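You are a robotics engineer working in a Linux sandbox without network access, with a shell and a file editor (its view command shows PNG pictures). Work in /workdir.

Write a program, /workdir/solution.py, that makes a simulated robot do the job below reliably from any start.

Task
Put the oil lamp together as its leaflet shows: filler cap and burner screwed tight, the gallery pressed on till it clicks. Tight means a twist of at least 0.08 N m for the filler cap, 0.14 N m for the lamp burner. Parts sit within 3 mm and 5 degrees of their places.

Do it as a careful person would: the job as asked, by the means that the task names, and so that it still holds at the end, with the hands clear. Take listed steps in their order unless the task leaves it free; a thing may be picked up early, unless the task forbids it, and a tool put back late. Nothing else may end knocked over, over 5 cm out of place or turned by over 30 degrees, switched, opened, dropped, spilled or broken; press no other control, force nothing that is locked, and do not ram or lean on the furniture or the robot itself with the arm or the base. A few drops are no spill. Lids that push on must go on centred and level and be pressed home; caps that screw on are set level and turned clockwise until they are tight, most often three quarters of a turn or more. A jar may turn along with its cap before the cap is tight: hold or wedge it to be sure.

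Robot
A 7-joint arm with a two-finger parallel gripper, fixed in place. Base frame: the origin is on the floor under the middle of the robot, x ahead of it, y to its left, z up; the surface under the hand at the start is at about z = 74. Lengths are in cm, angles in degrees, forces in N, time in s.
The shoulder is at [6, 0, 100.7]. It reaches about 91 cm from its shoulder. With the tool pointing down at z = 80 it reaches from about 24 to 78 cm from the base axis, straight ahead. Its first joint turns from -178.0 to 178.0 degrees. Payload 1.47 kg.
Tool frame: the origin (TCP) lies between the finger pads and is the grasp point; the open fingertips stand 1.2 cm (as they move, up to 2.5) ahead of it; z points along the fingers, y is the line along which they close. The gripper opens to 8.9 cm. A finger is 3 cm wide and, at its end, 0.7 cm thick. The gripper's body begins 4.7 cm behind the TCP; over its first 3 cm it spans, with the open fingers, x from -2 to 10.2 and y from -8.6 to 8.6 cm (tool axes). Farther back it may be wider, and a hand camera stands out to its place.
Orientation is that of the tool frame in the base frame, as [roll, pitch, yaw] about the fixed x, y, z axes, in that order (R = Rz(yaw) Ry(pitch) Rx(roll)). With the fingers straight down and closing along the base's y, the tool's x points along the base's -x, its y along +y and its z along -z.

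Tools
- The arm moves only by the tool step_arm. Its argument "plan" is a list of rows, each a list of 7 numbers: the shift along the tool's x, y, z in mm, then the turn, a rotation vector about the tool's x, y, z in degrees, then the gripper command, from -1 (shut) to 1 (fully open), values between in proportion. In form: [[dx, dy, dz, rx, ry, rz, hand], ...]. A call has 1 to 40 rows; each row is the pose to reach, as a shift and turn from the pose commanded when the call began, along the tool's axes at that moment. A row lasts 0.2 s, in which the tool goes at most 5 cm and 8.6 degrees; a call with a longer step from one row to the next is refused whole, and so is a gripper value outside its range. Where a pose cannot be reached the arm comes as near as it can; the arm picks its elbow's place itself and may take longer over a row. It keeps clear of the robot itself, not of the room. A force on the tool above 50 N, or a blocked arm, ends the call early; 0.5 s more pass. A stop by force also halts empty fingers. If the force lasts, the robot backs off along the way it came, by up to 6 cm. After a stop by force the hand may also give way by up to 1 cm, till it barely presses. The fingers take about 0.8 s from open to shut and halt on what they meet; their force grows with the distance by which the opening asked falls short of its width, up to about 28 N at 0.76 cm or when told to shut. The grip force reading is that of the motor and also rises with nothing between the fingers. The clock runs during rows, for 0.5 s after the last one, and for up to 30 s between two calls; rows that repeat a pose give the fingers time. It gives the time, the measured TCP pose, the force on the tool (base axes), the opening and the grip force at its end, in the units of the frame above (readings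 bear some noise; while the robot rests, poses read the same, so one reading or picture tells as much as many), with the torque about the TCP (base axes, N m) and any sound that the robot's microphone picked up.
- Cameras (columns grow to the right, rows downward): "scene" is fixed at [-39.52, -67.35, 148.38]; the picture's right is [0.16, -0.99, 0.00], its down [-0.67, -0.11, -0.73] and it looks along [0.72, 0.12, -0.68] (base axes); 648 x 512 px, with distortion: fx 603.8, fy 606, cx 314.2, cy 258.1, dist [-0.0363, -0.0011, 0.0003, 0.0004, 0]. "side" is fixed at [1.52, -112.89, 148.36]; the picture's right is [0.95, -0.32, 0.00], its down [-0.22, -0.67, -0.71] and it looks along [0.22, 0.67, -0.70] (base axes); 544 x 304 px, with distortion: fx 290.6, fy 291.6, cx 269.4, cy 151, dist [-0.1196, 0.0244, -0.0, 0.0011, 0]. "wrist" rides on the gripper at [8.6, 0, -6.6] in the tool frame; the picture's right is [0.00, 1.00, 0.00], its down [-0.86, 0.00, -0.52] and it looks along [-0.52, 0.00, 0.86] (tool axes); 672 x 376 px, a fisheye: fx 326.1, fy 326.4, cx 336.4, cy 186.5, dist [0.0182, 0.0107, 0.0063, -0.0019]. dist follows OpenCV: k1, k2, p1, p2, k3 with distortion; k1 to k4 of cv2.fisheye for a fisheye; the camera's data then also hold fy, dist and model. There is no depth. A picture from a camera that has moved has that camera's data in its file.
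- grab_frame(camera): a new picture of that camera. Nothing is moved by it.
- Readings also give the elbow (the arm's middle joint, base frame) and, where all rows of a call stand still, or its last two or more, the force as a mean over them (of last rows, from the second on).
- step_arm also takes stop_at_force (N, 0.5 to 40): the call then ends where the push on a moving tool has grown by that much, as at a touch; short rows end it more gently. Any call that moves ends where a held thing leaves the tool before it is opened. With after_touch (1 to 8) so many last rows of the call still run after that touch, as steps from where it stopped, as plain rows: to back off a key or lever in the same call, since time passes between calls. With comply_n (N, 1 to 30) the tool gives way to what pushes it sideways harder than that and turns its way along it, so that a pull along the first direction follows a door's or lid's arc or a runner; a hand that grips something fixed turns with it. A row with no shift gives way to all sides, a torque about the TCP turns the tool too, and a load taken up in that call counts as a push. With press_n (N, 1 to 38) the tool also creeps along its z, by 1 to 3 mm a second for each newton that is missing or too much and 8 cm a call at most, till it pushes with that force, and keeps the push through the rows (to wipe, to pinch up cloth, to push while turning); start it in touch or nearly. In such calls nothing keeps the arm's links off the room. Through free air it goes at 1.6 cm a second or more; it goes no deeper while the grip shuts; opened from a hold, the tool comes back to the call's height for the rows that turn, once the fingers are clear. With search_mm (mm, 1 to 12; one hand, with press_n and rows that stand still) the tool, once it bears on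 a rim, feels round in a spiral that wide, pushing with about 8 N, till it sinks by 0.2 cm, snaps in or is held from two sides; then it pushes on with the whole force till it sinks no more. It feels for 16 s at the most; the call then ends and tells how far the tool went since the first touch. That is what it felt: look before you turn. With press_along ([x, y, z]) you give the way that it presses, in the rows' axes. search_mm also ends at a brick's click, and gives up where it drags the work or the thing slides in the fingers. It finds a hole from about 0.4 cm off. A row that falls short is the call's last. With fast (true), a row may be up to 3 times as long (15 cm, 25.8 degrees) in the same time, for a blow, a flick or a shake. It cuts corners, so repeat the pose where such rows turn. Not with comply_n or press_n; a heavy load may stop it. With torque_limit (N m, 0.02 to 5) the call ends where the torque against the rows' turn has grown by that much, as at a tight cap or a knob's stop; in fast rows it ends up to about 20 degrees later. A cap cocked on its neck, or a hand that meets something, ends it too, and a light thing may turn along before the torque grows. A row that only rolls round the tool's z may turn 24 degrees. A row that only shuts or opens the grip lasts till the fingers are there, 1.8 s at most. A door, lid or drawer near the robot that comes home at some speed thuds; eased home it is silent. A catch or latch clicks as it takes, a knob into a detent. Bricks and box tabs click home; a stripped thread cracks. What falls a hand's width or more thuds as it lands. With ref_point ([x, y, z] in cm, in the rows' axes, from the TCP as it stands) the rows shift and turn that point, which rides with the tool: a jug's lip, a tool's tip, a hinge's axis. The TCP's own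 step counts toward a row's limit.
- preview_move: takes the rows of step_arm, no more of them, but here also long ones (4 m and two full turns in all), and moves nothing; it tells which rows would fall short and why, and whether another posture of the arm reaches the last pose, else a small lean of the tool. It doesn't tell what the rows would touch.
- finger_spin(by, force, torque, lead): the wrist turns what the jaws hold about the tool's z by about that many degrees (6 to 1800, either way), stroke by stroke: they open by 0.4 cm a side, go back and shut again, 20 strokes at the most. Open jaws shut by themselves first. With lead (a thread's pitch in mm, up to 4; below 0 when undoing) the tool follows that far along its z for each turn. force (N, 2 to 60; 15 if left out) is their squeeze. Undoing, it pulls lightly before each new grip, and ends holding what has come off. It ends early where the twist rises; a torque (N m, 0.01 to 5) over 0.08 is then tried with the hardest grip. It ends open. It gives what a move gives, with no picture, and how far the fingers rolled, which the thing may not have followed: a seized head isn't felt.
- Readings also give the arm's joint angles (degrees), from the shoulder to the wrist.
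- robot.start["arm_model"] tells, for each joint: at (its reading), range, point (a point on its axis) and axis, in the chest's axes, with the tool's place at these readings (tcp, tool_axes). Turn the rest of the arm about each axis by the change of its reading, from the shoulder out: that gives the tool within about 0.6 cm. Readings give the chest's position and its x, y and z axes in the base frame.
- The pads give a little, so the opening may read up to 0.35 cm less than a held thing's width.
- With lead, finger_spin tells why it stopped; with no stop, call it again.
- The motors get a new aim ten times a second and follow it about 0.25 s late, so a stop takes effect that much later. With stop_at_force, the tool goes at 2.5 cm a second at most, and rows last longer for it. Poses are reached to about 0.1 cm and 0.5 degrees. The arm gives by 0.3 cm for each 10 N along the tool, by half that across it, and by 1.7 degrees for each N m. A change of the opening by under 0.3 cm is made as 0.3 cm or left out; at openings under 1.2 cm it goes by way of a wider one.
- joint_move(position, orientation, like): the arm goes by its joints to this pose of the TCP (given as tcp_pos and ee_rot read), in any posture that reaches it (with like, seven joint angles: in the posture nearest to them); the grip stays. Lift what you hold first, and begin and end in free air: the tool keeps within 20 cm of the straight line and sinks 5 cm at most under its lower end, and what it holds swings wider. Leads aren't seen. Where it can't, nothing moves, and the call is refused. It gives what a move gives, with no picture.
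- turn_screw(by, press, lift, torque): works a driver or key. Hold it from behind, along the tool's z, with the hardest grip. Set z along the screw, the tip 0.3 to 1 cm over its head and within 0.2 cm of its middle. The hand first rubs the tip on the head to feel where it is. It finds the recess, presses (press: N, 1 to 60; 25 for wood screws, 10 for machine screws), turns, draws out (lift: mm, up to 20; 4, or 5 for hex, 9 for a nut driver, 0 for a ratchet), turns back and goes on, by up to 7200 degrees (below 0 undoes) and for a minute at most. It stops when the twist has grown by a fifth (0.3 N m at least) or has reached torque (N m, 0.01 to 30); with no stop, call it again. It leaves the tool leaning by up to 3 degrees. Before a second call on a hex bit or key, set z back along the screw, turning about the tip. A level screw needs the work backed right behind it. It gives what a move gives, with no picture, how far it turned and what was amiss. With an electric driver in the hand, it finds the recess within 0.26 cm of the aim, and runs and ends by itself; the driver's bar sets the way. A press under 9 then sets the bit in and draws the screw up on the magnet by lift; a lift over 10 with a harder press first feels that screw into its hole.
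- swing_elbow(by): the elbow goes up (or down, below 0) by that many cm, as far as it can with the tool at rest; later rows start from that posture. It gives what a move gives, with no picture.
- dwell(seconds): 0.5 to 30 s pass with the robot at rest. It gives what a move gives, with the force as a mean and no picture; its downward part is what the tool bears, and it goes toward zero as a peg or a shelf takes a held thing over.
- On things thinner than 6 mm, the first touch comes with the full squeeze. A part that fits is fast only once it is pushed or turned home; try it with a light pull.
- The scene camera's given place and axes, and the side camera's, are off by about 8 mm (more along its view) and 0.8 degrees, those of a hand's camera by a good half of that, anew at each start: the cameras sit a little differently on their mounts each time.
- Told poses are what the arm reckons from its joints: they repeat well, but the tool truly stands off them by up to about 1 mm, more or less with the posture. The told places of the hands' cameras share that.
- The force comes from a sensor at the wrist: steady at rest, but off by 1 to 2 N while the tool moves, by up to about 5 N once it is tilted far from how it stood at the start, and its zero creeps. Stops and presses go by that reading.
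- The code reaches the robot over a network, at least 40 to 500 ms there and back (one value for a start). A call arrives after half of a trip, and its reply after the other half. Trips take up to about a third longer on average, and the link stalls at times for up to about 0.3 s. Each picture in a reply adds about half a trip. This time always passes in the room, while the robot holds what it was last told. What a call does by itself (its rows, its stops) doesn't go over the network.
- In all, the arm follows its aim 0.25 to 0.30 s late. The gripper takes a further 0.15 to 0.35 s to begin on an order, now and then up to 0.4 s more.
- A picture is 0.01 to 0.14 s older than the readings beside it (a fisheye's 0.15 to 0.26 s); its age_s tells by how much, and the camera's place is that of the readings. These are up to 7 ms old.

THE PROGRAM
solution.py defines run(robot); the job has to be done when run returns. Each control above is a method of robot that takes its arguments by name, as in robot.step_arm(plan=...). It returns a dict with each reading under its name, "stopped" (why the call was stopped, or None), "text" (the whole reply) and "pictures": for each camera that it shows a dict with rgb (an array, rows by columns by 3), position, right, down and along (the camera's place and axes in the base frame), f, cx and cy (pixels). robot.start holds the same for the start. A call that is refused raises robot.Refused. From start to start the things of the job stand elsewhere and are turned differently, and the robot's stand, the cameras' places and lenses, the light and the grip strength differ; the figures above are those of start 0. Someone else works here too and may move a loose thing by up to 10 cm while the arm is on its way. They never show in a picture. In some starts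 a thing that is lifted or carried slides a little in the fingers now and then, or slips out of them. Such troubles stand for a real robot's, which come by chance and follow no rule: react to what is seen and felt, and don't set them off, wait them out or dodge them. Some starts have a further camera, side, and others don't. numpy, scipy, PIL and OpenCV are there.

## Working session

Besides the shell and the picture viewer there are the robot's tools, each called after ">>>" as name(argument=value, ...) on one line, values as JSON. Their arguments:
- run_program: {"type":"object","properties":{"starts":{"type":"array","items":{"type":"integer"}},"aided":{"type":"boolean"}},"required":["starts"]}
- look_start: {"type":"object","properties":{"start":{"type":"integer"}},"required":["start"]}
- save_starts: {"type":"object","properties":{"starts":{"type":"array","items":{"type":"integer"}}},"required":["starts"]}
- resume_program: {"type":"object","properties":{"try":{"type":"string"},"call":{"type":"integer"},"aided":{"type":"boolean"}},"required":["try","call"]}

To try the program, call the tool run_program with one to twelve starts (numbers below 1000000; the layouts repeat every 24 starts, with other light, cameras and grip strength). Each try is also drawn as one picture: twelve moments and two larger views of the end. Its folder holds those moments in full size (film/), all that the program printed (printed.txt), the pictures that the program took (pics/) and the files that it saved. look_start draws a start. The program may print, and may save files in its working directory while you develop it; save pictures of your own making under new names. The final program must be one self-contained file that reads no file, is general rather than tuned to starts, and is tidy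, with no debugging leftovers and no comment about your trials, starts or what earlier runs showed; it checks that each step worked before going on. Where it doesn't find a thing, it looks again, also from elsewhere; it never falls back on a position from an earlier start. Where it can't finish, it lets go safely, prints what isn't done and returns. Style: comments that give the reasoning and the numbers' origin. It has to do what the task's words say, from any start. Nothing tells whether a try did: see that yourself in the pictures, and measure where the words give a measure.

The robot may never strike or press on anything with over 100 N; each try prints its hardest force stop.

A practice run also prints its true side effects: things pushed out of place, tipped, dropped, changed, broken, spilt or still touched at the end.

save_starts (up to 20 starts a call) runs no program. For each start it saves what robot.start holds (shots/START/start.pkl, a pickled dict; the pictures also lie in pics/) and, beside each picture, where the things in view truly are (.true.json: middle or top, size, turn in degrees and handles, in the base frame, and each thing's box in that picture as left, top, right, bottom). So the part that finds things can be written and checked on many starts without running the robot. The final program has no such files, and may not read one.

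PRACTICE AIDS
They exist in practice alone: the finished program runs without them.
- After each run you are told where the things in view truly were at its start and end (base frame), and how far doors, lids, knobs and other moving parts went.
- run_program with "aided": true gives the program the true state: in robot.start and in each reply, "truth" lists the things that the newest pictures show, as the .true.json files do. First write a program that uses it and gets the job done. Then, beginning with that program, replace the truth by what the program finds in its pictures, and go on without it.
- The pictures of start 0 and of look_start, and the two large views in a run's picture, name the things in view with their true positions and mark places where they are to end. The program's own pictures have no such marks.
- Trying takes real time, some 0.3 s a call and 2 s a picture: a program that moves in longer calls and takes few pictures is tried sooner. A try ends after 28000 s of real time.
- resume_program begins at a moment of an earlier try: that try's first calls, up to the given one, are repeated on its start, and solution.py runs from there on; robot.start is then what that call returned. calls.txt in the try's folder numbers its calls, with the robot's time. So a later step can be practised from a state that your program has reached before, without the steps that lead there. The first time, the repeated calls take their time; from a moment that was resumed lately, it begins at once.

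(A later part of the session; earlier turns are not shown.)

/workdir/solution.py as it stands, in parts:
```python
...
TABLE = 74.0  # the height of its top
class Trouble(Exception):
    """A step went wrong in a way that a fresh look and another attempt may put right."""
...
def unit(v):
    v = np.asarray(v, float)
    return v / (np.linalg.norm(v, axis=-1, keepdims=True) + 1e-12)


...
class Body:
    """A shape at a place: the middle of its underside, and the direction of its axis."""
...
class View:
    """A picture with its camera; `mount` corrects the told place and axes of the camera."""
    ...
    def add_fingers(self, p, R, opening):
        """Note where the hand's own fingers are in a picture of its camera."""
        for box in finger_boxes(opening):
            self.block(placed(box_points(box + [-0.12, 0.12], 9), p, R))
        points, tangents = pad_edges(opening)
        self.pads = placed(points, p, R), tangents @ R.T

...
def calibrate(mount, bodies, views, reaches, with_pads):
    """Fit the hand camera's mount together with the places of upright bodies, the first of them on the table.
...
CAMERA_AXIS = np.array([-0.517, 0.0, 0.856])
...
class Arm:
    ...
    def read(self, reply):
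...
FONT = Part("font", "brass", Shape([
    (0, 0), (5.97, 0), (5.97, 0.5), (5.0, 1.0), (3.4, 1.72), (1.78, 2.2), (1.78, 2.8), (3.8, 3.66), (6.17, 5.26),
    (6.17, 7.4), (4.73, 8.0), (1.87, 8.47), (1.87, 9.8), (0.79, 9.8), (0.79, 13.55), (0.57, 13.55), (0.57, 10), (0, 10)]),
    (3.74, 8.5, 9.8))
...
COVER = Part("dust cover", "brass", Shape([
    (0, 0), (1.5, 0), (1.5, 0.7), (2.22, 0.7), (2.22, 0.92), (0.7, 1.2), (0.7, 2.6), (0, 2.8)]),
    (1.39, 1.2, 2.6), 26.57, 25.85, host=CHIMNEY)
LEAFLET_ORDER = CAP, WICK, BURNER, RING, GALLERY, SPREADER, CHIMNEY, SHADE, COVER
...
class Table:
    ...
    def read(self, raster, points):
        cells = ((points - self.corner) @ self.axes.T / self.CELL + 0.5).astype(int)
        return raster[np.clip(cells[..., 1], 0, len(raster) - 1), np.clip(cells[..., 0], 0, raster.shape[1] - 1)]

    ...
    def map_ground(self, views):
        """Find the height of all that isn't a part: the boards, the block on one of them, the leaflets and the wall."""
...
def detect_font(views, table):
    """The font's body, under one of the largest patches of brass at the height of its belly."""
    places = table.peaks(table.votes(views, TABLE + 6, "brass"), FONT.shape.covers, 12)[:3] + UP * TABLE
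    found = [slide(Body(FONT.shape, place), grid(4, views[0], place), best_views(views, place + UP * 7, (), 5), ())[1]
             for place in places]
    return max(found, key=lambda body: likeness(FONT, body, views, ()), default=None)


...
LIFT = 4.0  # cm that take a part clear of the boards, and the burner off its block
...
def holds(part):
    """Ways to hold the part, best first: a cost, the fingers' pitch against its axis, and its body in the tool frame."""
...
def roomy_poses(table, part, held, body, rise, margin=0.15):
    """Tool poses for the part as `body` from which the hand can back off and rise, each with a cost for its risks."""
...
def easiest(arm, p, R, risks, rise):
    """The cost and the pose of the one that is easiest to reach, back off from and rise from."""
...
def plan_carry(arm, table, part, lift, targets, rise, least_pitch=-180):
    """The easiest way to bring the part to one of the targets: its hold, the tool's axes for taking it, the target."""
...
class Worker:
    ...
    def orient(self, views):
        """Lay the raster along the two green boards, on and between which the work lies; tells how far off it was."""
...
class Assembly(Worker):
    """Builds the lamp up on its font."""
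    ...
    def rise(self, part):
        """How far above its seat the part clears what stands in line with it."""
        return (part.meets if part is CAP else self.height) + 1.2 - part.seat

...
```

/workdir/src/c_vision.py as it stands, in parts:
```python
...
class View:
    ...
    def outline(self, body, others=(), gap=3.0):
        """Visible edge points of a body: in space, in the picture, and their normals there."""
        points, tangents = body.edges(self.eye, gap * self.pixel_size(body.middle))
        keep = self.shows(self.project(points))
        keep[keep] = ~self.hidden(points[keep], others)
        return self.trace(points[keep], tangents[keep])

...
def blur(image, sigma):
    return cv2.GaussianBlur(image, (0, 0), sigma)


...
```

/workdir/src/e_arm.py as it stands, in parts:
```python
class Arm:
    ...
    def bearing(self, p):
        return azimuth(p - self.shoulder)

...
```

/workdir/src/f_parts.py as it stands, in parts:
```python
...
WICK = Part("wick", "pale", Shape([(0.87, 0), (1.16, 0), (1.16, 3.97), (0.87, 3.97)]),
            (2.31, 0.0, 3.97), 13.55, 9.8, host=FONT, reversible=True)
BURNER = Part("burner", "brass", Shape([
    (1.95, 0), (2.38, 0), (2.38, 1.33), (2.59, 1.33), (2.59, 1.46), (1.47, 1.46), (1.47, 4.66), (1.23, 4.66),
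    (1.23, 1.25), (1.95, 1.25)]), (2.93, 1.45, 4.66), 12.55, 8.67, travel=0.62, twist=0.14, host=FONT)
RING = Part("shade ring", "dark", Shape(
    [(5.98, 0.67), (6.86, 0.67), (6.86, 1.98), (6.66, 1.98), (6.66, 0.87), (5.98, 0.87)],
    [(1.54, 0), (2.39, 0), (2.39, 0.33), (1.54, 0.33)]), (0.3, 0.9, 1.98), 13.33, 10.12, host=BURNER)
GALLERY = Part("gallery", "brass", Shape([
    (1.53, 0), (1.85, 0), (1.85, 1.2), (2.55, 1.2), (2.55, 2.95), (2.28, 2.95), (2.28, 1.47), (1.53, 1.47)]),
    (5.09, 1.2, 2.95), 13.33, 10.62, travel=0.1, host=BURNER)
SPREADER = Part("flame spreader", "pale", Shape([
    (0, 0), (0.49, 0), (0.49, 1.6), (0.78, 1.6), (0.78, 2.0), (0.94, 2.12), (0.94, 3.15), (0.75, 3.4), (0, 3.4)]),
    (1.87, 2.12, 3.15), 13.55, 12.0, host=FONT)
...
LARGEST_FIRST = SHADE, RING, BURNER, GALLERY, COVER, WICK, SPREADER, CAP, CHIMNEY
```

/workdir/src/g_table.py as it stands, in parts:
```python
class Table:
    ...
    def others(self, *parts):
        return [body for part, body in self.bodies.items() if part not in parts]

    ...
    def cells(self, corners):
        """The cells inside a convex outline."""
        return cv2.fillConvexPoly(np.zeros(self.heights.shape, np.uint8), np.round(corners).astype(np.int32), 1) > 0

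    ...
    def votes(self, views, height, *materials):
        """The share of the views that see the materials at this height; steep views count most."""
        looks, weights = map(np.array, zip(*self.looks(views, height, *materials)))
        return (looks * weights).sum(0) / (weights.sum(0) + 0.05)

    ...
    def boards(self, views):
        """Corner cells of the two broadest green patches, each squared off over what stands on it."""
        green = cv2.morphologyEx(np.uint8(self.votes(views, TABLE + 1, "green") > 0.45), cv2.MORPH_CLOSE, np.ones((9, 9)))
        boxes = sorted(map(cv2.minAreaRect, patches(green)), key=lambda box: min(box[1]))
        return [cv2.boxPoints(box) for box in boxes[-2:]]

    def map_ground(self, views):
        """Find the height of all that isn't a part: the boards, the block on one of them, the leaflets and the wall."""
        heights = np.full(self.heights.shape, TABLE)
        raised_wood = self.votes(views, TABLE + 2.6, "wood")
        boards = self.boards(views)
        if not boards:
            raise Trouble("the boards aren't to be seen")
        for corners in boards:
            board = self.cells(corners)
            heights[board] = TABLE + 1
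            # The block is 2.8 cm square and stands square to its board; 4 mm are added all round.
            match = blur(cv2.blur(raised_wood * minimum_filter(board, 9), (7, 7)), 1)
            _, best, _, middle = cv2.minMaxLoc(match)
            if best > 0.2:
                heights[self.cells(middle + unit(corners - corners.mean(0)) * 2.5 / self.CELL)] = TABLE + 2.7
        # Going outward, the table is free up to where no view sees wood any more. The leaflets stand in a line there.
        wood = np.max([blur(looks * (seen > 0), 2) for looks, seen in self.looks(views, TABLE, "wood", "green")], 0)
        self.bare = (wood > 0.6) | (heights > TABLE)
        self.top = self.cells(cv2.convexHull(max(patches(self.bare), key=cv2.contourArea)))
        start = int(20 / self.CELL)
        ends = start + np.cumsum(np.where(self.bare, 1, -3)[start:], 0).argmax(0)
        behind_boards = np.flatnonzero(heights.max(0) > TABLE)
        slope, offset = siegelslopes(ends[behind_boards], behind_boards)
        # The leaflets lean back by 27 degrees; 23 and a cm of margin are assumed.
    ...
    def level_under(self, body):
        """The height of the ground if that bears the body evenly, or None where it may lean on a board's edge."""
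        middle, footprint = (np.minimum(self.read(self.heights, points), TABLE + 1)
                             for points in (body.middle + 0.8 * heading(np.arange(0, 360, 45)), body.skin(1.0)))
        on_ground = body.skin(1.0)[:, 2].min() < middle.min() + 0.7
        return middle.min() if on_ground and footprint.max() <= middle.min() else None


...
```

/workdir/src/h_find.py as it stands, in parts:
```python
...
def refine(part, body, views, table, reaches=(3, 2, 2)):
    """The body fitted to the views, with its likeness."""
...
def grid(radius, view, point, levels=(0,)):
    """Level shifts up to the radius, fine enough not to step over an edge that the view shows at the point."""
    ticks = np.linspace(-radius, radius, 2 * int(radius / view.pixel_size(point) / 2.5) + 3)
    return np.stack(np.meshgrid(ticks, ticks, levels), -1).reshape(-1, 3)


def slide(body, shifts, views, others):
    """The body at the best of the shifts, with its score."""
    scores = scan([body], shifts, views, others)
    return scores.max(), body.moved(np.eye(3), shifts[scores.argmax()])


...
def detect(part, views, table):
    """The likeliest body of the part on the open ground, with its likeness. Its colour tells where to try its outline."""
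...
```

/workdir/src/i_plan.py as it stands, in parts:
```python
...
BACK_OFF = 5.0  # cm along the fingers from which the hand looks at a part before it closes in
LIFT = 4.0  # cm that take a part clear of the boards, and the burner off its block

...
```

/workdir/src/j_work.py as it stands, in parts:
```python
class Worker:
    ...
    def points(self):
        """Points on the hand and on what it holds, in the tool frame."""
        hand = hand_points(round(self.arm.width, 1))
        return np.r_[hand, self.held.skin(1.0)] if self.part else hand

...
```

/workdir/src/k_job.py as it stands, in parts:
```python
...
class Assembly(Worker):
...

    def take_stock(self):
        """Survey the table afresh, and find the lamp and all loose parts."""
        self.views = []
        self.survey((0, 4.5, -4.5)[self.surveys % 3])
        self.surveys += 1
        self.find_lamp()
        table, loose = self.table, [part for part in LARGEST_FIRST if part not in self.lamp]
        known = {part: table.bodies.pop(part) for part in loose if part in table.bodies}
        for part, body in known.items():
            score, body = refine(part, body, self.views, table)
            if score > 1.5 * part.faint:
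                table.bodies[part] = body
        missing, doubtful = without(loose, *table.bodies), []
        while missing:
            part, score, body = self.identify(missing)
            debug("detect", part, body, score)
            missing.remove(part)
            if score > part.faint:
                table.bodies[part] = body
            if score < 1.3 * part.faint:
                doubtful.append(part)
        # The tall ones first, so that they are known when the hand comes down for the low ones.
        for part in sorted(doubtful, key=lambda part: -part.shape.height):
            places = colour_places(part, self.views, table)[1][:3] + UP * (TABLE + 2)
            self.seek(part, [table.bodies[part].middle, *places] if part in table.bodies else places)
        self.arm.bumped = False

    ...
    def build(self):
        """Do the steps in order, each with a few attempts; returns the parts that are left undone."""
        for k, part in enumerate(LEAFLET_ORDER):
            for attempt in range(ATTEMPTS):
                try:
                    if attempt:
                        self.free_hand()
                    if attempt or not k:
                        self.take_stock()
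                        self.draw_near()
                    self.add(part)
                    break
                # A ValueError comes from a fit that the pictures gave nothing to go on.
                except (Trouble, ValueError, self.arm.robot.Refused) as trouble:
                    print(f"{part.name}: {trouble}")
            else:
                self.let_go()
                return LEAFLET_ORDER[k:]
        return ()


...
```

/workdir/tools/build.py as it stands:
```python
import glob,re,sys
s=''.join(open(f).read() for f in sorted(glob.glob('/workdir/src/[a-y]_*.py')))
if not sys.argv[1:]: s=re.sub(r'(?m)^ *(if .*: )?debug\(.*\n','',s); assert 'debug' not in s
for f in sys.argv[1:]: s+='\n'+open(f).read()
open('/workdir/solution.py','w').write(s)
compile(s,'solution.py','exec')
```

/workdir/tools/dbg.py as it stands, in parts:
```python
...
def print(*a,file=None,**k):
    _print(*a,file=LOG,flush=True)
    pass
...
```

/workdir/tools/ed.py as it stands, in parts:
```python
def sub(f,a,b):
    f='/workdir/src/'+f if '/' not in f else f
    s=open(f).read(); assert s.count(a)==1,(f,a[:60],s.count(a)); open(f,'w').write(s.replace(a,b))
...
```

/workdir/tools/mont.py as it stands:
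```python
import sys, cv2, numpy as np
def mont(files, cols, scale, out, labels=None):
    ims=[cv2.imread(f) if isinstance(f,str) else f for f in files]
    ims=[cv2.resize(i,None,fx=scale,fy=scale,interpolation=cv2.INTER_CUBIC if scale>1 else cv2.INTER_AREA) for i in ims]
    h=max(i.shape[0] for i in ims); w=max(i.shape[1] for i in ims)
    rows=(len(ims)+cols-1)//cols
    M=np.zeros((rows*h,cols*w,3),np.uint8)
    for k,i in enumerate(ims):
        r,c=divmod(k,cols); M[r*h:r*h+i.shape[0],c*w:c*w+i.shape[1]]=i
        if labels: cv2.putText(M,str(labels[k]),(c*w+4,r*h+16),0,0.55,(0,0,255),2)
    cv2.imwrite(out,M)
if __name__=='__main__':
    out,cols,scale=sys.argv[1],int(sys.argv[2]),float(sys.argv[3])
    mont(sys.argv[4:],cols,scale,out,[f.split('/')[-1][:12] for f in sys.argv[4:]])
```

```bash
cd /workdir; cat runs/049_start217/pics/006_wrist.json | head -50; ls runs/049_start217/pics | head -40; head -70 runs/049_start217/calls.txt | tr '\n' ';'; cat tools/mp.py; ls shots | head -50
```

```text
{"position": [42.49, -32.77, 112.01], "right": [-0.6655, -0.7464, -0.0034], "down": [-0.7464, 0.6655, 0.0002], "along": [0.0021, 0.0027, -1.0], "f": 326.1, "cx": 336.4, "cy": 186.5, "fy": 326.4, "dist": [0.0182, 0.0107, 0.0063, -0.0019], "model": "fisheye", "age_s": 0.236}000_scene.json
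000_scene.png
000_side.json
000_side.png
000_wrist.json
000_wrist.png
006_wrist.json
006_wrist.png
009_wrist.json
009_wrist.png
013_wrist.json
013_wrist.png
017_wrist.json
017_wrist.png
020_wrist.json
020_wrist.png
024_wrist.json
024_wrist.png
028_wrist.json
028_wrist.png
031_wrist.json
031_wrist.png
035_wrist.json
035_wrist.png
040_wrist.json
040_wrist.png
045_wrist.json
045_wrist.png
049_wrist.json
049_wrist.png
054_wrist.json
054_wrist.png
061_wrist.json
061_wrist.png
067_wrist.json
067_wrist.png
073_wrist.json
073_wrist.png
077_wrist.json
077_wrist.png
1 1.0 s step_arm;2 3.3 s joint_move;3 5.5 s joint_move;4 6.8 s dwell;5 7.0 s grab_frame;6 8.7 s joint_move;7 9.9 s dwell;8 10.2 s grab_frame;9 11.8 s joint_move;10 13.0 s dwell;11 13.3 s grab_frame;12 15.7 s joint_move;13 16.9 s dwell;14 17.2 s grab_frame;15 19.6 s joint_move;16 20.8 s dwell;17 21.0 s grab_frame;18 23.4 s joint_move;19 24.7 s dwell;20 24.9 s grab_frame;21 27.3 s joint_move;22 28.5 s dwell;23 28.7 s grab_frame;24 30.4 s joint_move;25 31.6 s dwell;26 31.8 s grab_frame;27 33.4 s joint_move;28 34.6 s dwell;29 34.8 s grab_frame;30 37.7 s step_arm;31 40.6 s joint_move;32 41.9 s dwell;33 42.1 s grab_frame;34 45.1 s joint_move;35 47.9 s joint_move;36 49.1 s dwell;37 49.4 s grab_frame;38 52.4 s joint_move;39 53.7 s dwell;40 53.9 s grab_frame;41 56.1 s joint_move;42 58.1 s joint_move;43 59.4 s dwell;44 59.6 s grab_frame;45 91.3 s step_arm;46 93.4 s joint_move;47 95.3 s joint_move;48 96.5 s dwell;49 96.8 s grab_frame;50 98.3 s step_arm;51 101.1 s step_arm;52 102.8 s step_arm;53 104.5 s step_arm;54 104.7 s grab_frame;55 106.5 s joint_move;56 108.9 s joint_move;57 110.1 s joint_move;58 111.4 s dwell;59 111.7 s grab_frame;60 113.9 s step_arm;61 115.2 s step_arm;62 115.5 s grab_frame;63 117.0 s step_arm;64 118.7 s step_arm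;65 120.0 s dwell;66 121.3 s step_arm;67 123.5 s step_arm;68 123.7 s grab_frame;69 126.0 s joint_move;70 127.2 s dwell;# mp.py run:call ... : the map with the parts beside that call's picture
exec(open('/workdir/tools/ov.py').read().replace("__name__=='__main__'","False"))
def mapim(w,s):
    t=w.table; im=cv2.applyColorMap(np.clip((t.heights-74)**0.5*50,0,255).astype(np.uint8),cv2.COLORMAP_VIRIDIS); im[t.sides<0]=90
    im=cv2.resize(im,None,fx=2,fy=2,interpolation=cv2.INTER_NEAREST)
    px=lambda p:tuple(map(int,(p-t.corner)@t.axes.T/0.2))
    for k,b in t.bodies.items(): cv2.circle(im,px(b.middle),int(b.shape.radius/0.2),(0,0,255),1)
    for q in placed(hand_points(round(s['w'],1)),s['p'],s['R'])[::3]: cv2.circle(im,px(q),0,(255,255,255),1)
    return im[:376]
if __name__=='__main__' and sys.argv[0].endswith('mp.py'):
    ims=[]
    for a in sys.argv[1:]:
        r,n=a.split(':'); w,s=world(r,int(n)); ims.append(np.hstack([mapim(w,s),s['pic']['rgb'][:,:,::-1]]))
    cv2.imwrite('/workdir/v/a.png',np.vstack(ims))
0
1
10
11
118
12
13
14
15
16
17
18
19
2
20
21
22
23
24
25
26
27
28
29
3
30
31
32
33
34
35
36
37
38
39
4
40
41
42
43
5
6
7
8
9
```

>>> save_starts(starts=[217])

```text
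shots/217: start.pkl, pics/000_scene.true.json, pics/000_wrist.true.json, pics/000_side.true.json
```

```bash
cd /workdir; cat > tools/replay_map.py <<'E'
# replay_map.py RUN START: redo the first survey's map from a run's saved pictures
import sys,json,glob,pickle
exec(open('/workdir/solution.py').read())
np.set_printoptions(precision=2,suppress=True,linewidth=200)
from PIL import Image
class R0:
    class Refused(Exception): pass
def load(run,start,n=9):
    r=R0(); r.start=pickle.load(open(f'/workdir/shots/{start}/start.pkl','rb'))
    a=Assembly(r)
    fs=sorted(glob.glob(f'/workdir/runs/{run}/pics/*_wrist.png'))[1:]
    def view(f,w=8.88):
        d=json.load(open(f[:-4]+'.json')); d['rgb']=np.array(Image.open(f).convert('RGB'))
        v=View(d,a.mount)
        A=np.array([d['right'],d['down'],d['along']]).T
        C=np.array([[0,1,0],[-0.856,0,-0.517],CAMERA_AXIS]).T
        R=Rotation.from_matrix(A@C.T).as_matrix(); p=np.array(d['position'])-R@a.lens
        v.add_fingers(p,R,w); return v
    a.views=[view(f) for f in fs[:n]]
    print('orient',a.orient(a.views))
    font=detect_font(a.views,a.table)
    a.mount,(font,)=calibrate(a.mount,[font],a.views,(12,8,5,3),False)
    a.table.map_ground(a.views); a.table.bodies[FONT]=Body(FONT.shape,np.r_[font.base[:2],TABLE])
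    return a,fs,view
def mapim(t,pts=()):
    im=cv2.applyColorMap(np.clip((t.heights-74)**0.5*50,0,255).astype(np.uint8),cv2.COLORMAP_VIRIDIS); im[t.sides<0]=90
    im[~t.bare]//=2
    im=cv2.resize(im,None,fx=2,fy=2,interpolation=cv2.INTER_NEAREST)
    px=lambda p:tuple(map(int,(p-t.corner)@t.axes.T/0.2))
    for k,b in t.bodies.items(): cv2.circle(im,px(b.middle),int(b.shape.radius/0.2),(0,0,255),1)
    for q in pts: cv2.circle(im,px(q),0,(255,255,255),1)
    return im
if __name__=='__main__' and sys.argv[0].endswith('replay_map.py'):
    a,fs,view=load(sys.argv[1],sys.argv[2]); t=a.table
    print(t.bodies[FONT].base, a.arm.shoulder)
    t.bodies[COVER]=Body(COVER.shape,[67.2,-42.6,75])
    print(t.read(t.heights,t.bodies[COVER].middle),t.read(t.sides,t.bodies[COVER].middle))
    for p in LEAFLET_ORDER[1:-1]: t.bodies[p]=a.seat(p); a.lamp.append(p)
    cv2.imwrite('/workdir/v/a.png',mapim(t))
    seat=a.seat(COVER)
    print(plan_carry(a.arm,t,COVER,LIFT,[seat],a.rise(COVER),-20))
    for cost,pitch,held in holds(COVER)[:400:12]:
        tk=roomy_poses(t,COVER,held,t.bodies[COVER],LIFT); pt=roomy_poses(t,COVER,held,seat,a.rise(COVER))
        print(round(cost,2),pitch,len(tk[0]),len(pt[0]),easiest(a.arm,*tk,LIFT)[0],easiest(a.arm,*pt,a.rise(COVER))[0])
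E
python3 tools/replay_map.py 049_start217 217
```

```text
orient 1.7284018217971946
[66.14 -4.6  74.  ] [  6.     0.   100.69]
76.7 18.900000000000002
None
1.21 0 0 24 inf 1.3720014687947726
1.63 0 0 24 inf 1.0278637673539068
1.95 -20 0 24 inf 1.6059974974991837
2.12 0 0 24 inf 0.7000015046758261
2.3 20 0 24 inf 1.008941624553611
2.69 30 0 24 inf 0.8804499846118836
3.05 10 0 24 inf 0.6454854265574446
3.19 -10 0 24 inf 0.7852123704595222
3.45 -20 0 24 inf 1.4294428252548428
3.7 -20 0 24 inf 0.780823254087498
4.26 80 0 0 inf inf
4.95 90 0 0 inf inf
5.7 100 0 0 inf inf
8.32 -90 0 0 inf inf
```

View /workdir/v/a.png

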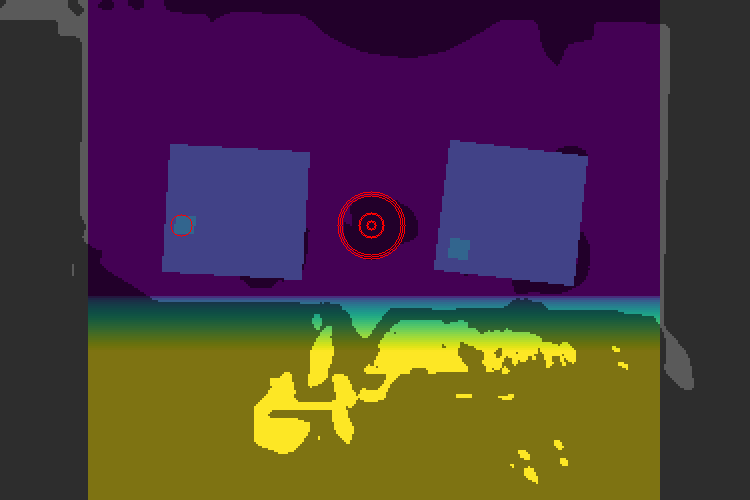

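>>> save_starts(starts=[200,201,202,203,204,205,206,207,208,209,210,211,212,213,214,215,216,218,219,220])

```text
shots/200: start.pkl, pics/000_scene.true.json, pics/000_wrist.true.json, pics/000_side.true.json
shots/201: start.pkl, pics/000_scene.true.json, pics/000_wrist.true.json, pics/000_side.true.json
shots/202: start.pkl, pics/000_scene.true.json, pics/000_wrist.true.json, pics/000_side.true.json
shots/203: start.pkl, pics/000_scene.true.json, pics/000_wrist.true.json, pics/000_side.true.json
shots/204: start.pkl, pics/000_scene.true.json, pics/000_wrist.true.json, pics/000_side.true.json
shots/205: start.pkl, pics/000_scene.true.json, pics/000_wrist.true.json, pics/000_side.true.json
shots/206: start.pkl, pics/000_scene.true.json, pics/000_wrist.true.json, pics/000_side.true.json
shots/207: start.pkl, pics/000_scene.true.json, pics/000_wrist.true.json, pics/000_side.true.json
shots/208: start.pkl, pics/000_scene.true.json, pics/000_wrist.true.json, pics/000_side.true.json
shots/209: start.pkl, pics/000_scene.true.json, pics/000_wrist.true.json, pics/000_side.true.json
shots/210: start.pkl, pics/000_scene.true.json, pics/000_wrist.true.json, pics/000_side.true.json
shots/211: start.pkl, pics/000_scene.true.json, pics/000_wrist.true.json, pics/000_side.true.json
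shots/212: start.pkl, pics/000_scene.true.json, pics/000_wrist.true.json, pics/000_side.true.json
shots/213: start.pkl, pics/000_scene.true.json, pics/000_wrist.true.json, pics/000_side.true.json
shots/214: start.pkl, pics/000_scene.true.json, pics/000_wrist.true.json, pics/000_side.true.json
shots/215: start.pkl, pics/000_scene.true.json, pics/000_wrist.true.json, pics/000_side.true.json
shots/216: start.pkl, pics/000_scene.true.json, pics/000_wrist.true.json, pics/000_side.true.json
shots/218: start.pkl, pics/000_scene.true.json, pics/000_wrist.true.json, pics/000_side.true.json
shots/219: start.pkl, pics/000_scene.true.json, pics/000_wrist.true.json, pics/000_side.true.json
shots/220: start.pkl, pics/000_scene.true.json, pics/000_wrist.true.json, pics/000_side.true.json
```

>>> save_starts(starts=[221,222,223])

```text
shots/221: start.pkl, pics/000_scene.true.json, pics/000_wrist.true.json, pics/000_side.true.json
shots/222: start.pkl, pics/000_scene.true.json, pics/000_wrist.true.json, pics/000_side.true.json
shots/223: start.pkl, pics/000_scene.true.json, pics/000_wrist.true.json, pics/000_side.true.json
```

```bash
cd /workdir; nproc; cat > tools/blocks.py <<'E'
import sys
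sys.argv=sys.argv[:1]
exec(open('/workdir/tools/replay_map.py').read())
from multiprocessing import Pool
def one(k):
    run=glob.glob(f'/workdir/runs/04[89]_start{k}')[0].split('/')[-1]
    a,fs,view=load(run,k); t=a.table
    rw=t.votes(a.views,TABLE+2.6,'wood'); out=[]
    truth={}
    for f in glob.glob(f'/workdir/shots/{k}/pics/*.true.json'):
        d=json.load(open(f)); d=d if isinstance(d,list) else d.get('things') or list(d.values())[0]
        for x in d: truth[x['name']]=np.array(x.get('centre') or x.get('middle') or x.get('top'))
    for corners in t.boards(a.views):
        board=t.cells(corners)
        m=blur(cv2.blur(rw*minimum_filter(board,9),(7,7)),1)
        _,best,_,mid=cv2.minMaxLoc(m); p=t.points[mid[1],mid[0]]
        near=min(((np.linalg.norm((v-p)[:2]),n) for n,v in truth.items() if 'board' not in n),default=None)
        side='L' if a.arm.bearing(p)>a.bearing else 'R'
        out.append(f"{side} {best:.2f} at {p[:2]} near {near[1]} {near[0]:.1f}")
    return k,sorted(out)
import io,contextlib
def quiet(k):
    with contextlib.redirect_stdout(io.StringIO()): return one(k)
cv2.setNumThreads(1)
with Pool(4) as P:
    for k,o in P.imap(quiet,range(200,224)): print(k,' | '.join(o),flush=True)
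E
python3 tools/blocks.py
```

```text
2
200 L 0.48 at [47.9 55. ] near flame spreader 4.6 | R 0.06 at [73.15 37.07] near lamp shade 5.8
201 L 0.49 at [72.59 -0.91] near filler cap 8.7 | R 0.10 at [ 73.21 -29.31] near lamp shade 5.4
202 L 0.43 at [72.84 10.01] near tube wick 4.7 | R 0.12 at [ 70.39 -34.84] near dust cover 0.7
203 L 0.55 at [73.14 10.29] near chimney gallery 8.2 | R 0.03 at [ 72.28 -17.75] near lamp shade 4.9
204 L 0.49 at [72.92 -3.44] near chimney gallery 7.0 | R 0.08 at [ 55.33 -47.09] near dust cover 0.7
205 L 0.54 at [ 54.16 -50.52] near chimney gallery 8.4 | R 0.08 at [ 11.82 -64.95] near dust cover 1.2
206 L 0.53 at [73.02  0.2 ] near chimney gallery 8.1 | R 0.04 at [ 55.2  -40.91] near lamp chimney 1.4
207 L 0.50 at [ 57.27 -46.91] near chimney gallery 4.7 | R 0.08 at [ 17.91 -57.8 ] near dust cover 1.2
208 L 0.47 at [ 58.56 -44.08] near chimney gallery 8.2 | R 0.11 at [ 10.34 -63.54] near dust cover 0.8
209 L 0.48 at [71.09  8.74] near flame spreader 3.6 | R 0.16 at [ 73.59 -25.28] near lamp shade 6.1
210 L 0.56 at [ 55.29 -47.8 ] near flame spreader 4.8 | R 0.06 at [ 12.76 -62.26] near dust cover 1.2
211 L 0.45 at [71.91  0.12] near chimney gallery 8.1 | R 0.10 at [ 71.42 -44.73] near lamp shade 5.8
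212 L 0.50 at [74.35 10.1 ] near flame spreader 3.9 | R 0.11 at [ 65.54 -39.93] near dust cover 1.3
213 L 0.45 at [ 54.19 -50.51] near chimney gallery 6.2 | R 0.16 at [ 31.46 -69.53] near lamp shade 5.8
214 L 0.48 at [73.64 10.16] near flame spreader 4.8 | R 0.08 at [ 54.38 -28.22] near dust cover 1.2
215 L 0.55 at [74.14  3.31] near chimney gallery 8.2 | R 0.12 at [ 57.31 -35.43] near dust cover 0.4
216 L 0.48 at [ 63.71 -39.94] near flame spreader 3.7 | R 0.05 at [ 32.5  -73.73] near lamp shade 6.1
217 L 0.49 at [70.32 12.73] near tube wick 3.3 | R 0.21 at [ 66.81 -42.16] near dust cover 0.6
218 L 0.54 at [73.32 10.56] near flame spreader 2.8 | R 0.13 at [ 63.99 -38.41] near dust cover 0.5
219 L 0.53 at [ 62.62 -42.27] near flame spreader 3.5 | R 0.08 at [ 18.58 -57.85] near dust cover 1.2
220 L 0.43 at [ 61.15 -48.13] near flame spreader 4.6 | R 0.09 at [ 20.1  -61.29] near lamp chimney 0.3
221 L 0.50 at [74.8  10.36] near filler cap 2.8 | R 0.19 at [ 67.48 -39.33] near dust cover 0.5
222 L 0.51 at [73.65 -5.4 ] near flame spreader 3.3 | R 0.15 at [ 54.09 -49.94] near dust cover 0.4
223 L 0.44 at [ 54.17 -51.09] near chimney gallery 6.5 | R 0.01 at [  5.11 -79.22] near lamp chimney 4.5
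```

```bash
cd /workdir; cat tools/ed.py; grep -n "block" src/*.py; python3 - <<'E'
import re
f='/workdir/src/g_table.py'; s=open(f).read()
old=s[s.index("        heights = np.full(self.heights.shape, TABLE)\n        raised_wood"):s.index("        # Going outward, the table is free")]
new='''        heights, blocks = np.full(self.heights.shape, TABLE), []
        raised_wood = self.votes(views, TABLE + 2.6, "wood")
        for corners in self.boards(views):
            board = self.cells(corners)
            heights[board] = TABLE + 1
            _, match, _, middle = cv2.minMaxLoc(blur(cv2.blur(raised_wood * minimum_filter(board, 9), (7, 7)), 1))
            # The block is 2.8 cm square and stands square to its board; 4 mm are added all round.
            blocks.append((match, middle + unit(corners - corners.mean(0)) * 2.5 / self.CELL))
        if not blocks:
            raise Trouble("the boards aren't to be seen")
        # There is one block, and it matches by about half. Brass that mirrors the table matches by up to a fifth.
        match, block = max(blocks, key=first)
        if match > 0.3:
            heights[self.cells(block)] = TABLE + 2.7
'''
open(f,'w').write(s.replace(old,new))
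f='/workdir/src/i_plan.py'; s=open(f).read()
s=s.replace("# cm that take a part clear of the boards, and the burner off its block","# cm that take a part clear of the boards and of the block")
open(f,'w').write(s)
E
python3 tools/build.py; diff /tmp/final_v1.py solution.py; python3 tools/replay_map.py 049_start217 217 | head -4
cat > tools/remap.py <<'E'
import sys
sys.argv=sys.argv[:1]
exec(open('/workdir/tools/replay_map.py').read())
rows=[]
for k in (200,203,208,210,211,212,217,221):
    run=glob.glob(f'/workdir/runs/04[89]_start{k}')[0].split('/')[-1]
    a,fs,view=load(run,k); t=a.table; h0,s0=t.heights.copy(),t.sides.copy(); ims=[mapim(t)]
    z=np.array([abs(json.load(open(f[:-4]+'.json'))['position'][2]-112)<0.3 for f in fs])
    i=9; 
    while i<len(fs)-8:
        if z[i:i+9].all():
            t.map_ground([view(f) for f in fs[i:i+9]]); ims.append(mapim(t))
            low=(h0<77)&(s0>0)
            print(k,fs[i][-13:],'cells changed',int((np.abs(t.heights-h0)>0.9)[low].sum()),'leaflet shift',np.median((t.heights-h0)[h0>80])/2.35,'sides',np.percentile((t.sides-s0)[60:140],[5,95]),flush=True)
            i+=9
        else: i+=1
    rows+= [ims[0],ims[-1]]
sys.path.insert(0,'tools'); from mont import mont
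mont([r[:400] for r in rows],4,0.45,'/workdir/v/a.png')
E
python3 tools/remap.py
```

```text
def sub(f,a,b):
    f='/workdir/src/'+f if '/' not in f else f
    s=open(f).read(); assert s.count(a)==1,(f,a[:60],s.count(a)); open(f,'w').write(s.replace(a,b))
def between(f,a,b,new):
    f='/workdir/src/'+f; s=open(f).read(); i=s.index(a); j=s.index(b,i+1) if b else len(s); open(f,'w').write(s[:i]+new+s[j:])
src/c_vision.py:17:        self.blocked = np.zeros(self.light.shape, np.uint8)
src/c_vision.py:23:            self.block(placed(box_points(box + [-0.12, 0.12], 9), p, R))
src/c_vision.py:46:    def block(self, points):
src/c_vision.py:48:        cv2.fillConvexPoly(self.blocked, cv2.convexHull(np.round(self.project(points)).astype(np.int32)), 1)
src/c_vision.py:51:        rows, columns = self.blocked.shape
src/c_vision.py:54:        return inside & (self.blocked[np.clip(v, 0, rows - 1).astype(int), np.clip(u, 0, columns - 1).astype(int)] == 0)
src/g_table.py:77:        """Find the height of all that isn't a part: the boards, the block on one of them, the leaflets and the wall."""
src/g_table.py:86:            # The block is 2.8 cm square and stands square to its board; 4 mm are added all round.
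src/i_plan.py:5:LIFT = 4.0  # cm that take a part clear of the boards, and the burner off its block
src/j_work.py:119:            debug("blocked", part, None, (arm.p - p) @ R, arm.force, arm.stopped[:80], arm.q)
src/k_job.py:218:            view.block(self.carried.skin(1.0))
792c792
<         heights = np.full(self.heights.shape, TABLE)
---
>         heights, blocks = np.full(self.heights.shape, TABLE), []
794,797c794
<         boards = self.boards(views)
<         if not boards:
<             raise Trouble("the boards aren't to be seen")
<         for corners in boards:
---
>         for corners in self.boards(views):
799a797
>             _, match, _, middle = cv2.minMaxLoc(blur(cv2.blur(raised_wood * minimum_filter(board, 9), (7, 7)), 1))
801,804c799,805
<             match = blur(cv2.blur(raised_wood * minimum_filter(board, 9), (7, 7)), 1)
<             _, best, _, middle = cv2.minMaxLoc(match)
<             if best > 0.2:
<                 heights[self.cells(middle + unit(corners - corners.mean(0)) * 2.5 / self.CELL)] = TABLE + 2.7
---
>             blocks.append((match, middle + unit(corners - corners.mean(0)) * 2.5 / self.CELL))
>         if not blocks:
>             raise Trouble("the boards aren't to be seen")
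>         # There is one block, and it matches by about half. Brass that mirrors the table matches by up to a fifth.
>         match, block = max(blocks, key=first)
>         if match > 0.3:
>             heights[self.cells(block)] = TABLE + 2.7
1040c1041
< LIFT = 4.0  # cm that take a part clear of the boards, and the burner off its block
---
> LIFT = 4.0  # cm that take a part clear of the boards and of the block
orient 1.7284018217971946
[66.14 -4.6  74.  ] [  6.     0.   100.69]
75.0 18.900000000000002
(<__main__.Body object at 0x7f7a1d1243d0>, array([[ 0.85, -0.5 ,  0.15],
orient 0.9406977192293127
200 078_wrist.png cells changed 71 leaflet shift 0.06747934157130701 sides [-0.1   0.24]
200 398_wrist.png cells changed 93 leaflet shift 0.04410731303485765 sides [-0.14  0.2 ]
orient 0.02712981113516655
203 400_wrist.png cells changed 85 leaflet shift 0.050988254756001626 sides [-0.08  0.13]
orient 2.047649250106346
208 175_wrist.png cells changed 132 leaflet shift 0.04277582000541803 sides [-0.33 -0.03]
208 232_wrist.png cells changed 101 leaflet shift 0.01600955794503263 sides [-0.02  0.02]
orient 1.1825455882982752
210 075_wrist.png cells changed 103 leaflet shift -0.046450017415533326 sides [-0.2  0. ]
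210 467_wrist.png cells changed 392 leaflet shift 0.06281866040409873 sides [-0.12  0.  ]
orient 0.006418794173356446
211 144_wrist.png cells changed 132 leaflet shift -0.18065941698761256 sides [-0.15  0.06]
orient 1.2305084502071724
212 196_wrist.png cells changed 35 leaflet shift 0.000834978651664158 sides [-0.07  0.2 ]
orient 1.7284018217971946
217 323_wrist.png cells changed 617 leaflet shift -0.7137460040685871 sides [-0.4  0. ]
orient 0.10059280522446024
221 218_wrist.png cells changed 18 leaflet shift -0.012244518766262077 sides [-0.01  0.03]
```

View /workdir/v/a.png

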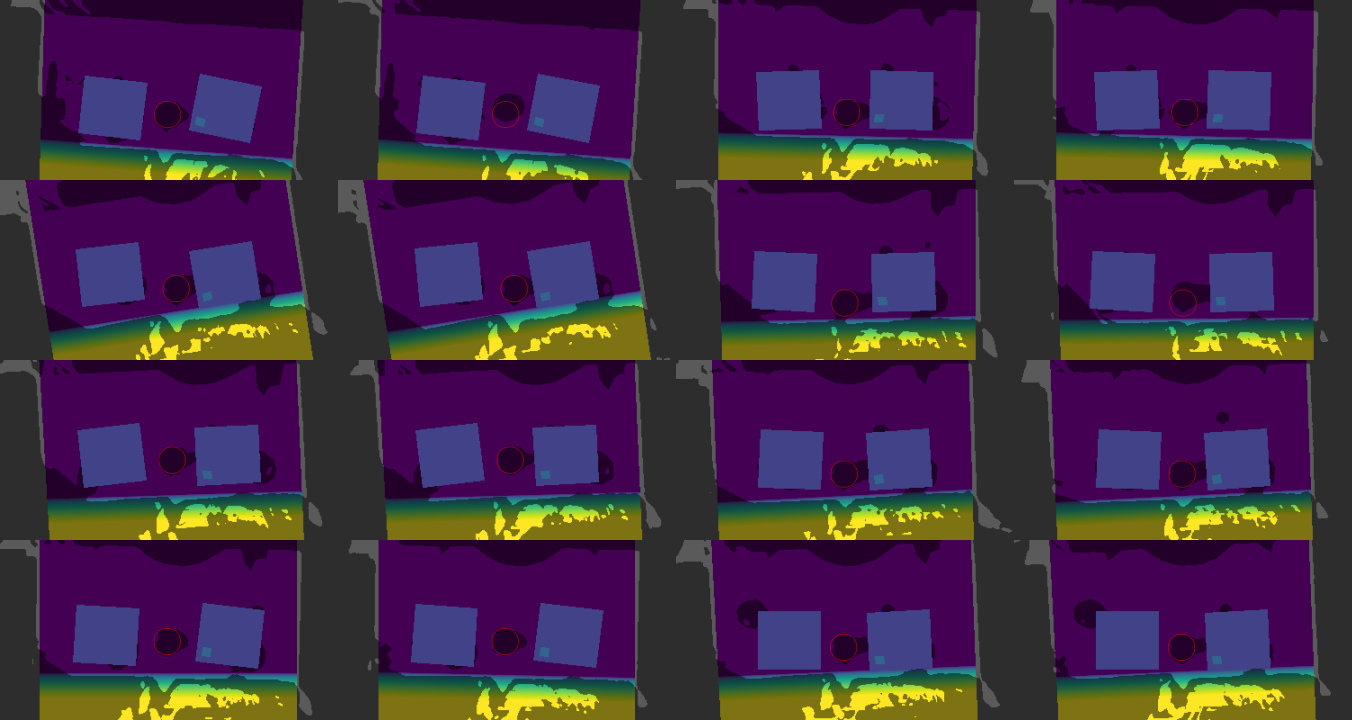

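```bash
cd /workdir; python3 - <<'E'
import sys; sys.path.insert(0,'tools')
from ed import sub
sub('k_job.py','''    def take_stock(self):
        """Survey the table afresh, and find the lamp and all loose parts."""''','''    def take_stock(self, remap=False):
        """Survey the table afresh, and find the lamp and all loose parts."""''')
sub('k_job.py','''        self.surveys += 1
''','''        self.surveys += 1
        if remap:
            self.table.map_ground(self.views)
''')
sub('k_job.py','''                    if attempt or not k:
                        self.take_stock()
''','''                    if attempt or not k:
                        # What keeps going wrong may come from a flaw in the map of the ground.
                        self.take_stock(remap=attempt > 2)
''')
E
python3 tools/build.py; diff /tmp/final_v1.py solution.py | tail -22; sed -n 295,325p runs/049_start217/calls.txt | tr '\n' ';'; ls runs/049_start217/pics/3[0-7]*.png runs/049_start217/pics/29*.png | xargs -n1 basename | tr '\n' ' '
```

```text
>         if not blocks:
>             raise Trouble("the boards aren't to be seen")
>         # There is one block, and it matches by about half. Brass that mirrors the table matches by up to a fifth.
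>         match, block = max(blocks, key=first)
>         if match > 0.3:
>             heights[self.cells(block)] = TABLE + 2.7
1040c1041
< LIFT = 4.0  # cm that take a part clear of the boards, and the burner off its block
---
> LIFT = 4.0  # cm that take a part clear of the boards and of the block
1519c1520
<     def take_stock(self):
---
>     def take_stock(self, remap=False):
1523a1525,1526
>         if remap:
>             self.table.map_ground(self.views)
1806c1809,1810
<                         self.take_stock()
---
>                         # What keeps going wrong may come from a flaw in the map of the ground.
>                         self.take_stock(remap=attempt > 2)
295 530.7 s joint_move;296 531.9 s dwell;297 532.1 s grab_frame;298 534.6 s joint_move;299 535.8 s dwell;300 536.0 s grab_frame;301 538.5 s joint_move;302 539.7 s dwell;303 539.9 s grab_frame;304 542.3 s joint_move;305 543.6 s dwell;306 543.8 s grab_frame;307 547.4 s step_arm;308 551.1 s joint_move;309 552.3 s dwell;310 552.5 s grab_frame;311 555.6 s joint_move;312 558.4 s joint_move;313 559.6 s dwell;314 559.8 s grab_frame;315 562.3 s joint_move;316 564.5 s joint_move;317 566.8 s joint_move;318 568.1 s dwell;319 568.3 s grab_frame;320 574.6 s step_arm;321 576.2 s step_arm;322 578.3 s joint_move;323 579.5 s dwell;324 579.7 s grab_frame;325 582.2 s joint_move;293_wrist.png 307_wrist.png 312_wrist.png 323_wrist.png 326_wrist.png 330_wrist.png 333_wrist.png 336_wrist.png 339_wrist.png 342_wrist.png 345_wrist.png 348_wrist.png 353_wrist.png 357_wrist.png 362_wrist.png 367_wrist.png 373_wrist.png 377_wrist.png 
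```

```bash
cd /workdir; d=runs/049_start217/pics; python3 tools/mont.py v/a.png 3 0.7 $d/293_wrist.png $d/307_wrist.png $d/312_wrist.png $d/342_wrist.png $d/367_wrist.png $d/377_wrist.png; sed -n 266,285p runs/049_start217/calls.txt | tr '\n' ';'
```

```text
266 472.4 s step_arm;267 472.6 s grab_frame;268 493.5 s step_arm;269 495.1 s joint_move;270 496.3 s dwell;271 496.5 s grab_frame;272 498.1 s step_arm;273 500.7 s step_arm;274 502.3 s step_arm;275 503.6 s step_arm;276 505.7 s step_arm;277 507.1 s step_arm;278 509.3 s step_arm;279 510.8 s step_arm;280 512.9 s joint_move;281 514.2 s dwell;282 514.4 s grab_frame;283 516.8 s joint_move;284 518.0 s dwell;285 518.2 s grab_frame;
```

View /workdir/v/a.png

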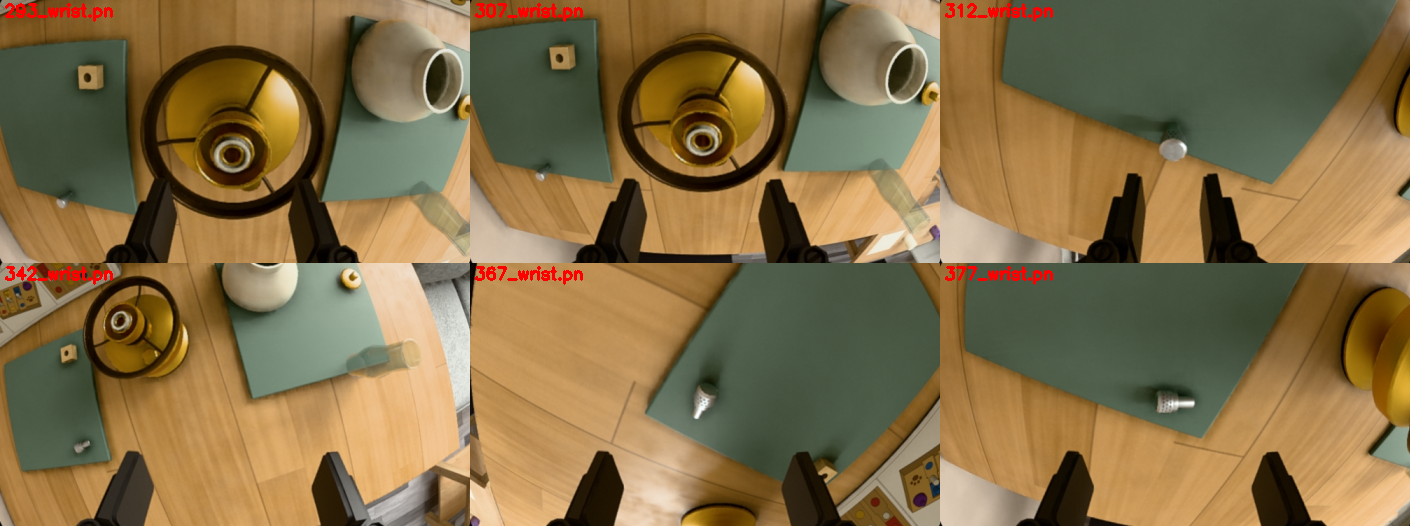

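```bash
cd /workdir; cat > tools/x9.py <<'E'
import sys
sys.argv=sys.argv[:1]
exec(open('/workdir/tools/replay_map.py').read())
a,fs,view=load('049_start217',217); t=a.table
a.views+=[view(f) for f in fs[9:13]]
font=t.bodies[FONT]
a.mount,(font,)=calibrate(a.mount,[font],a.views,(12,8,5,3),False)
a.mount,(font,)=calibrate(a.mount,[font],a.views,(5,3,2,2),True)
t.bodies[FONT]=Body(FONT.shape,np.r_[font.base[:2],TABLE]); print(a.mount,font.base)
for p in LARGEST_FIRST[:-2]:
    s,b=detect(p,a.views,t); t.bodies[p]=b; print(p.name,round(s,2),b.middle,round(b.tilt),t.level_under(b))
for p in (RING,BURNER,GALLERY,WICK): t.bodies.pop(p)
v=view('/workdir/runs/049_start217/pics/312_wrist.png',3.17)
b=t.bodies[SPREADER]
print('eye',v.eye,v.axes)
sh=slide(b,grid(0.9,v,b.middle),[v],t.others(SPREADER))[1]
im=cv2.resize(cv2.imread('/workdir/runs/049_start217/pics/312_wrist.png'),None,fx=6,fy=6,interpolation=cv2.INTER_CUBIC)
for st,c in ((b,(0,0,255)),(sh,(255,0,0))):
    s,bb=refine(SPREADER,st,[v],t,(4,3,2,2)); print(round(s,2),bb.middle,bb.tilt)
    for q in v.outline(bb,gap=1.5)[1]: cv2.circle(im,tuple(np.int32((q+0.5)*6)),1,c,-1)
cv2.imwrite('/workdir/v/a.png',im[900:1600,1600:2400])
E
python3 tools/x9.py
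```

```text
orient 1.7284018217971946
[ 0.14 -0.66  0.03  0.    0.01 -0.  ] [65.94 -4.64 74.08]
shade 0.39 [ 71.41 -25.46  79.5 ] 0 75.0
shade ring 0.38 [71.14 29.71 75.99] 0 75.0
burner 0.4 [51.82 33.69 77.33] 0 75.0
gallery 0.4 [64.79 14.29 76.48] 0 75.0
dust cover 0.4 [ 67.39 -42.65  76.4 ] 0 75.0
wick 0.51 [73.48 13.88 76.99] 0 75.0
flame spreader 0.36 [51.77 22.7  76.7 ] 0 75.0
eye [60.44 25.59 90.87] [[ 0.33 -0.94  0.01]
 [-0.81 -0.28  0.52]
 [-0.49 -0.18 -0.86]]
0.24 [51.7  22.61 76.7 ] 0.00011476191486928948
0.24 [51.7  22.61 76.7 ] 0.0001149871779575335
```

View /workdir/v/a.png

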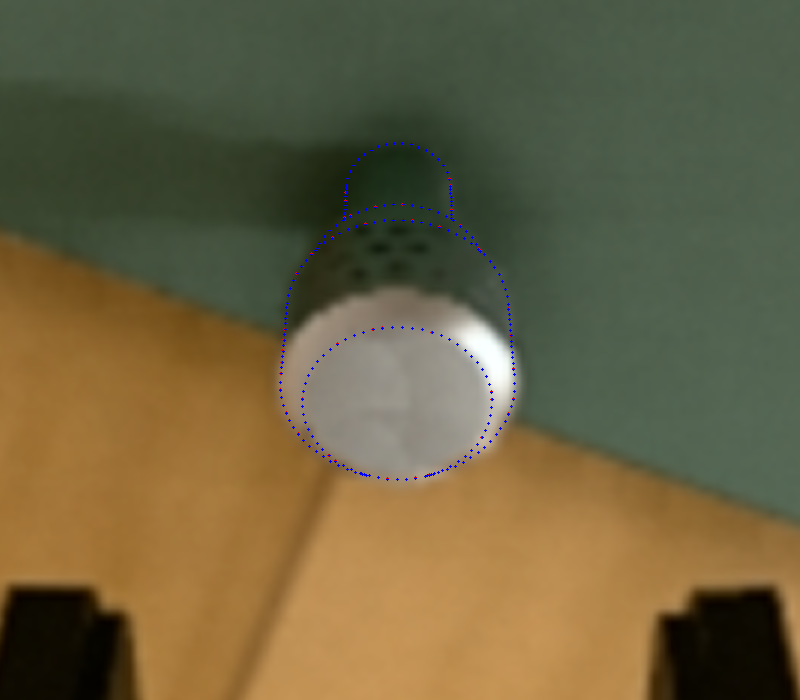

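```bash
cd /workdir; cat > solution.py <<'E'
def run(robot):
    def show(tag, d):
        print(tag, d.get('tcp_pos'), d.get('ee_rot'), d.get('gripper_width'), d.get('force'), d.get('stopped'), [(t['centre'], t['tilt']) for t in d.get('truth') or [] if 'spreader' in t['name']])
    show('start', robot.start)
    show('pic', robot.grab_frame(camera='wrist'))
    show('grip', robot.step_arm(plan=[[0,0,0,0,0,0,-1]]))
    show('pic', robot.grab_frame(camera='wrist'))
    show('dwell', robot.dwell(seconds=0.5))
    show('pic', robot.grab_frame(camera='wrist'))
E
```

```text
(no output)
```

>>> resume_program(try="049_start217", call=273, aided=true)

```text
start 217: the program ran to its end; ended at 505 s after 5 calls; force stops 0; side effects: none; picture: runs/053_start217/film.png
truly, at the start (base frame, cm): lamp font middle [65.9, -4.7, 80.8], turned -162.0 degrees; tube wick middle [73.4, 13.8, 77.0], turned 68.0 degrees; shade ring middle [71.1, 29.6, 75.9], turned 86.0 degrees; flame spreader middle [51.7, 22.6, 76.7], turned 163.0 degrees; lamp chimney middle [51.3, -37.4, 82.2], turned 69.0 degrees; lamp shade middle [71.3, -25.5, 79.5], turned -20.0 degrees; dust cover middle [67.2, -42.6, 76.4], turned 97.0 degrees; filler cap middle [57.5, 26.0, 75.9], turned 156.0 degrees; lamp burner middle [51.8, 33.6, 77.3], turned 118.0 degrees; chimney gallery middle [64.7, 14.2, 76.5], turned -81.0 degrees
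truly, at the end (base frame, cm): lamp font middle [65.8, -4.7, 80.8], turned -162.0 degrees; tube wick middle [65.8, -4.7, 85.8], turned 59.0 degrees; shade ring middle [65.7, -4.8, 85.1], turned 34.0 degrees; flame spreader middle [52.6, 14.9, 75.8], turned -175.0 degrees; lamp chimney middle [51.3, -37.4, 82.2], turned 69.0 degrees; lamp shade middle [71.3, -25.5, 79.5], turned -20.0 degrees; dust cover middle [67.2, -42.6, 76.4], turned 97.0 degrees; filler cap middle [61.3, -6.1, 83.1], turned 146.0 degrees; lamp burner middle [65.8, -4.7, 85.0], turned 83.0 degrees; chimney gallery middle [65.8, -4.7, 86.1], turned -93.0 degrees; burner board middle [62.6, 23.2, 75.3], turned -95.0 degrees; treat puzzle leaflet middle [91.9, 20.0, 87.3], turned -90.0 degrees
start [51.76, 22.67, 79.55] [-179.9, 0.1, 19.5] 3.12 [-0.2, 0.6, 1.0] None [([52.6, 14.9, 75.8], 77)]
pic None None None None None [([52.6, 14.9, 75.8], 77)]
grip [51.75, 22.66, 79.54] [-179.9, 0.1, 19.5] 0.0 [-0.2, 0.3, 0.9] None [([52.6, 14.9, 75.8], 77)]
pic None None None None None [([52.6, 14.9, 75.8], 77)]
dwell [51.75, 22.66, 79.54] [-179.9, 0.1, 19.5] 0.0 [-0.1, 0.5, 1.0] None [([52.6, 14.9, 75.8], 77)]
pic None None None None None [([52.6, 14.9, 75.8], 77)]
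```

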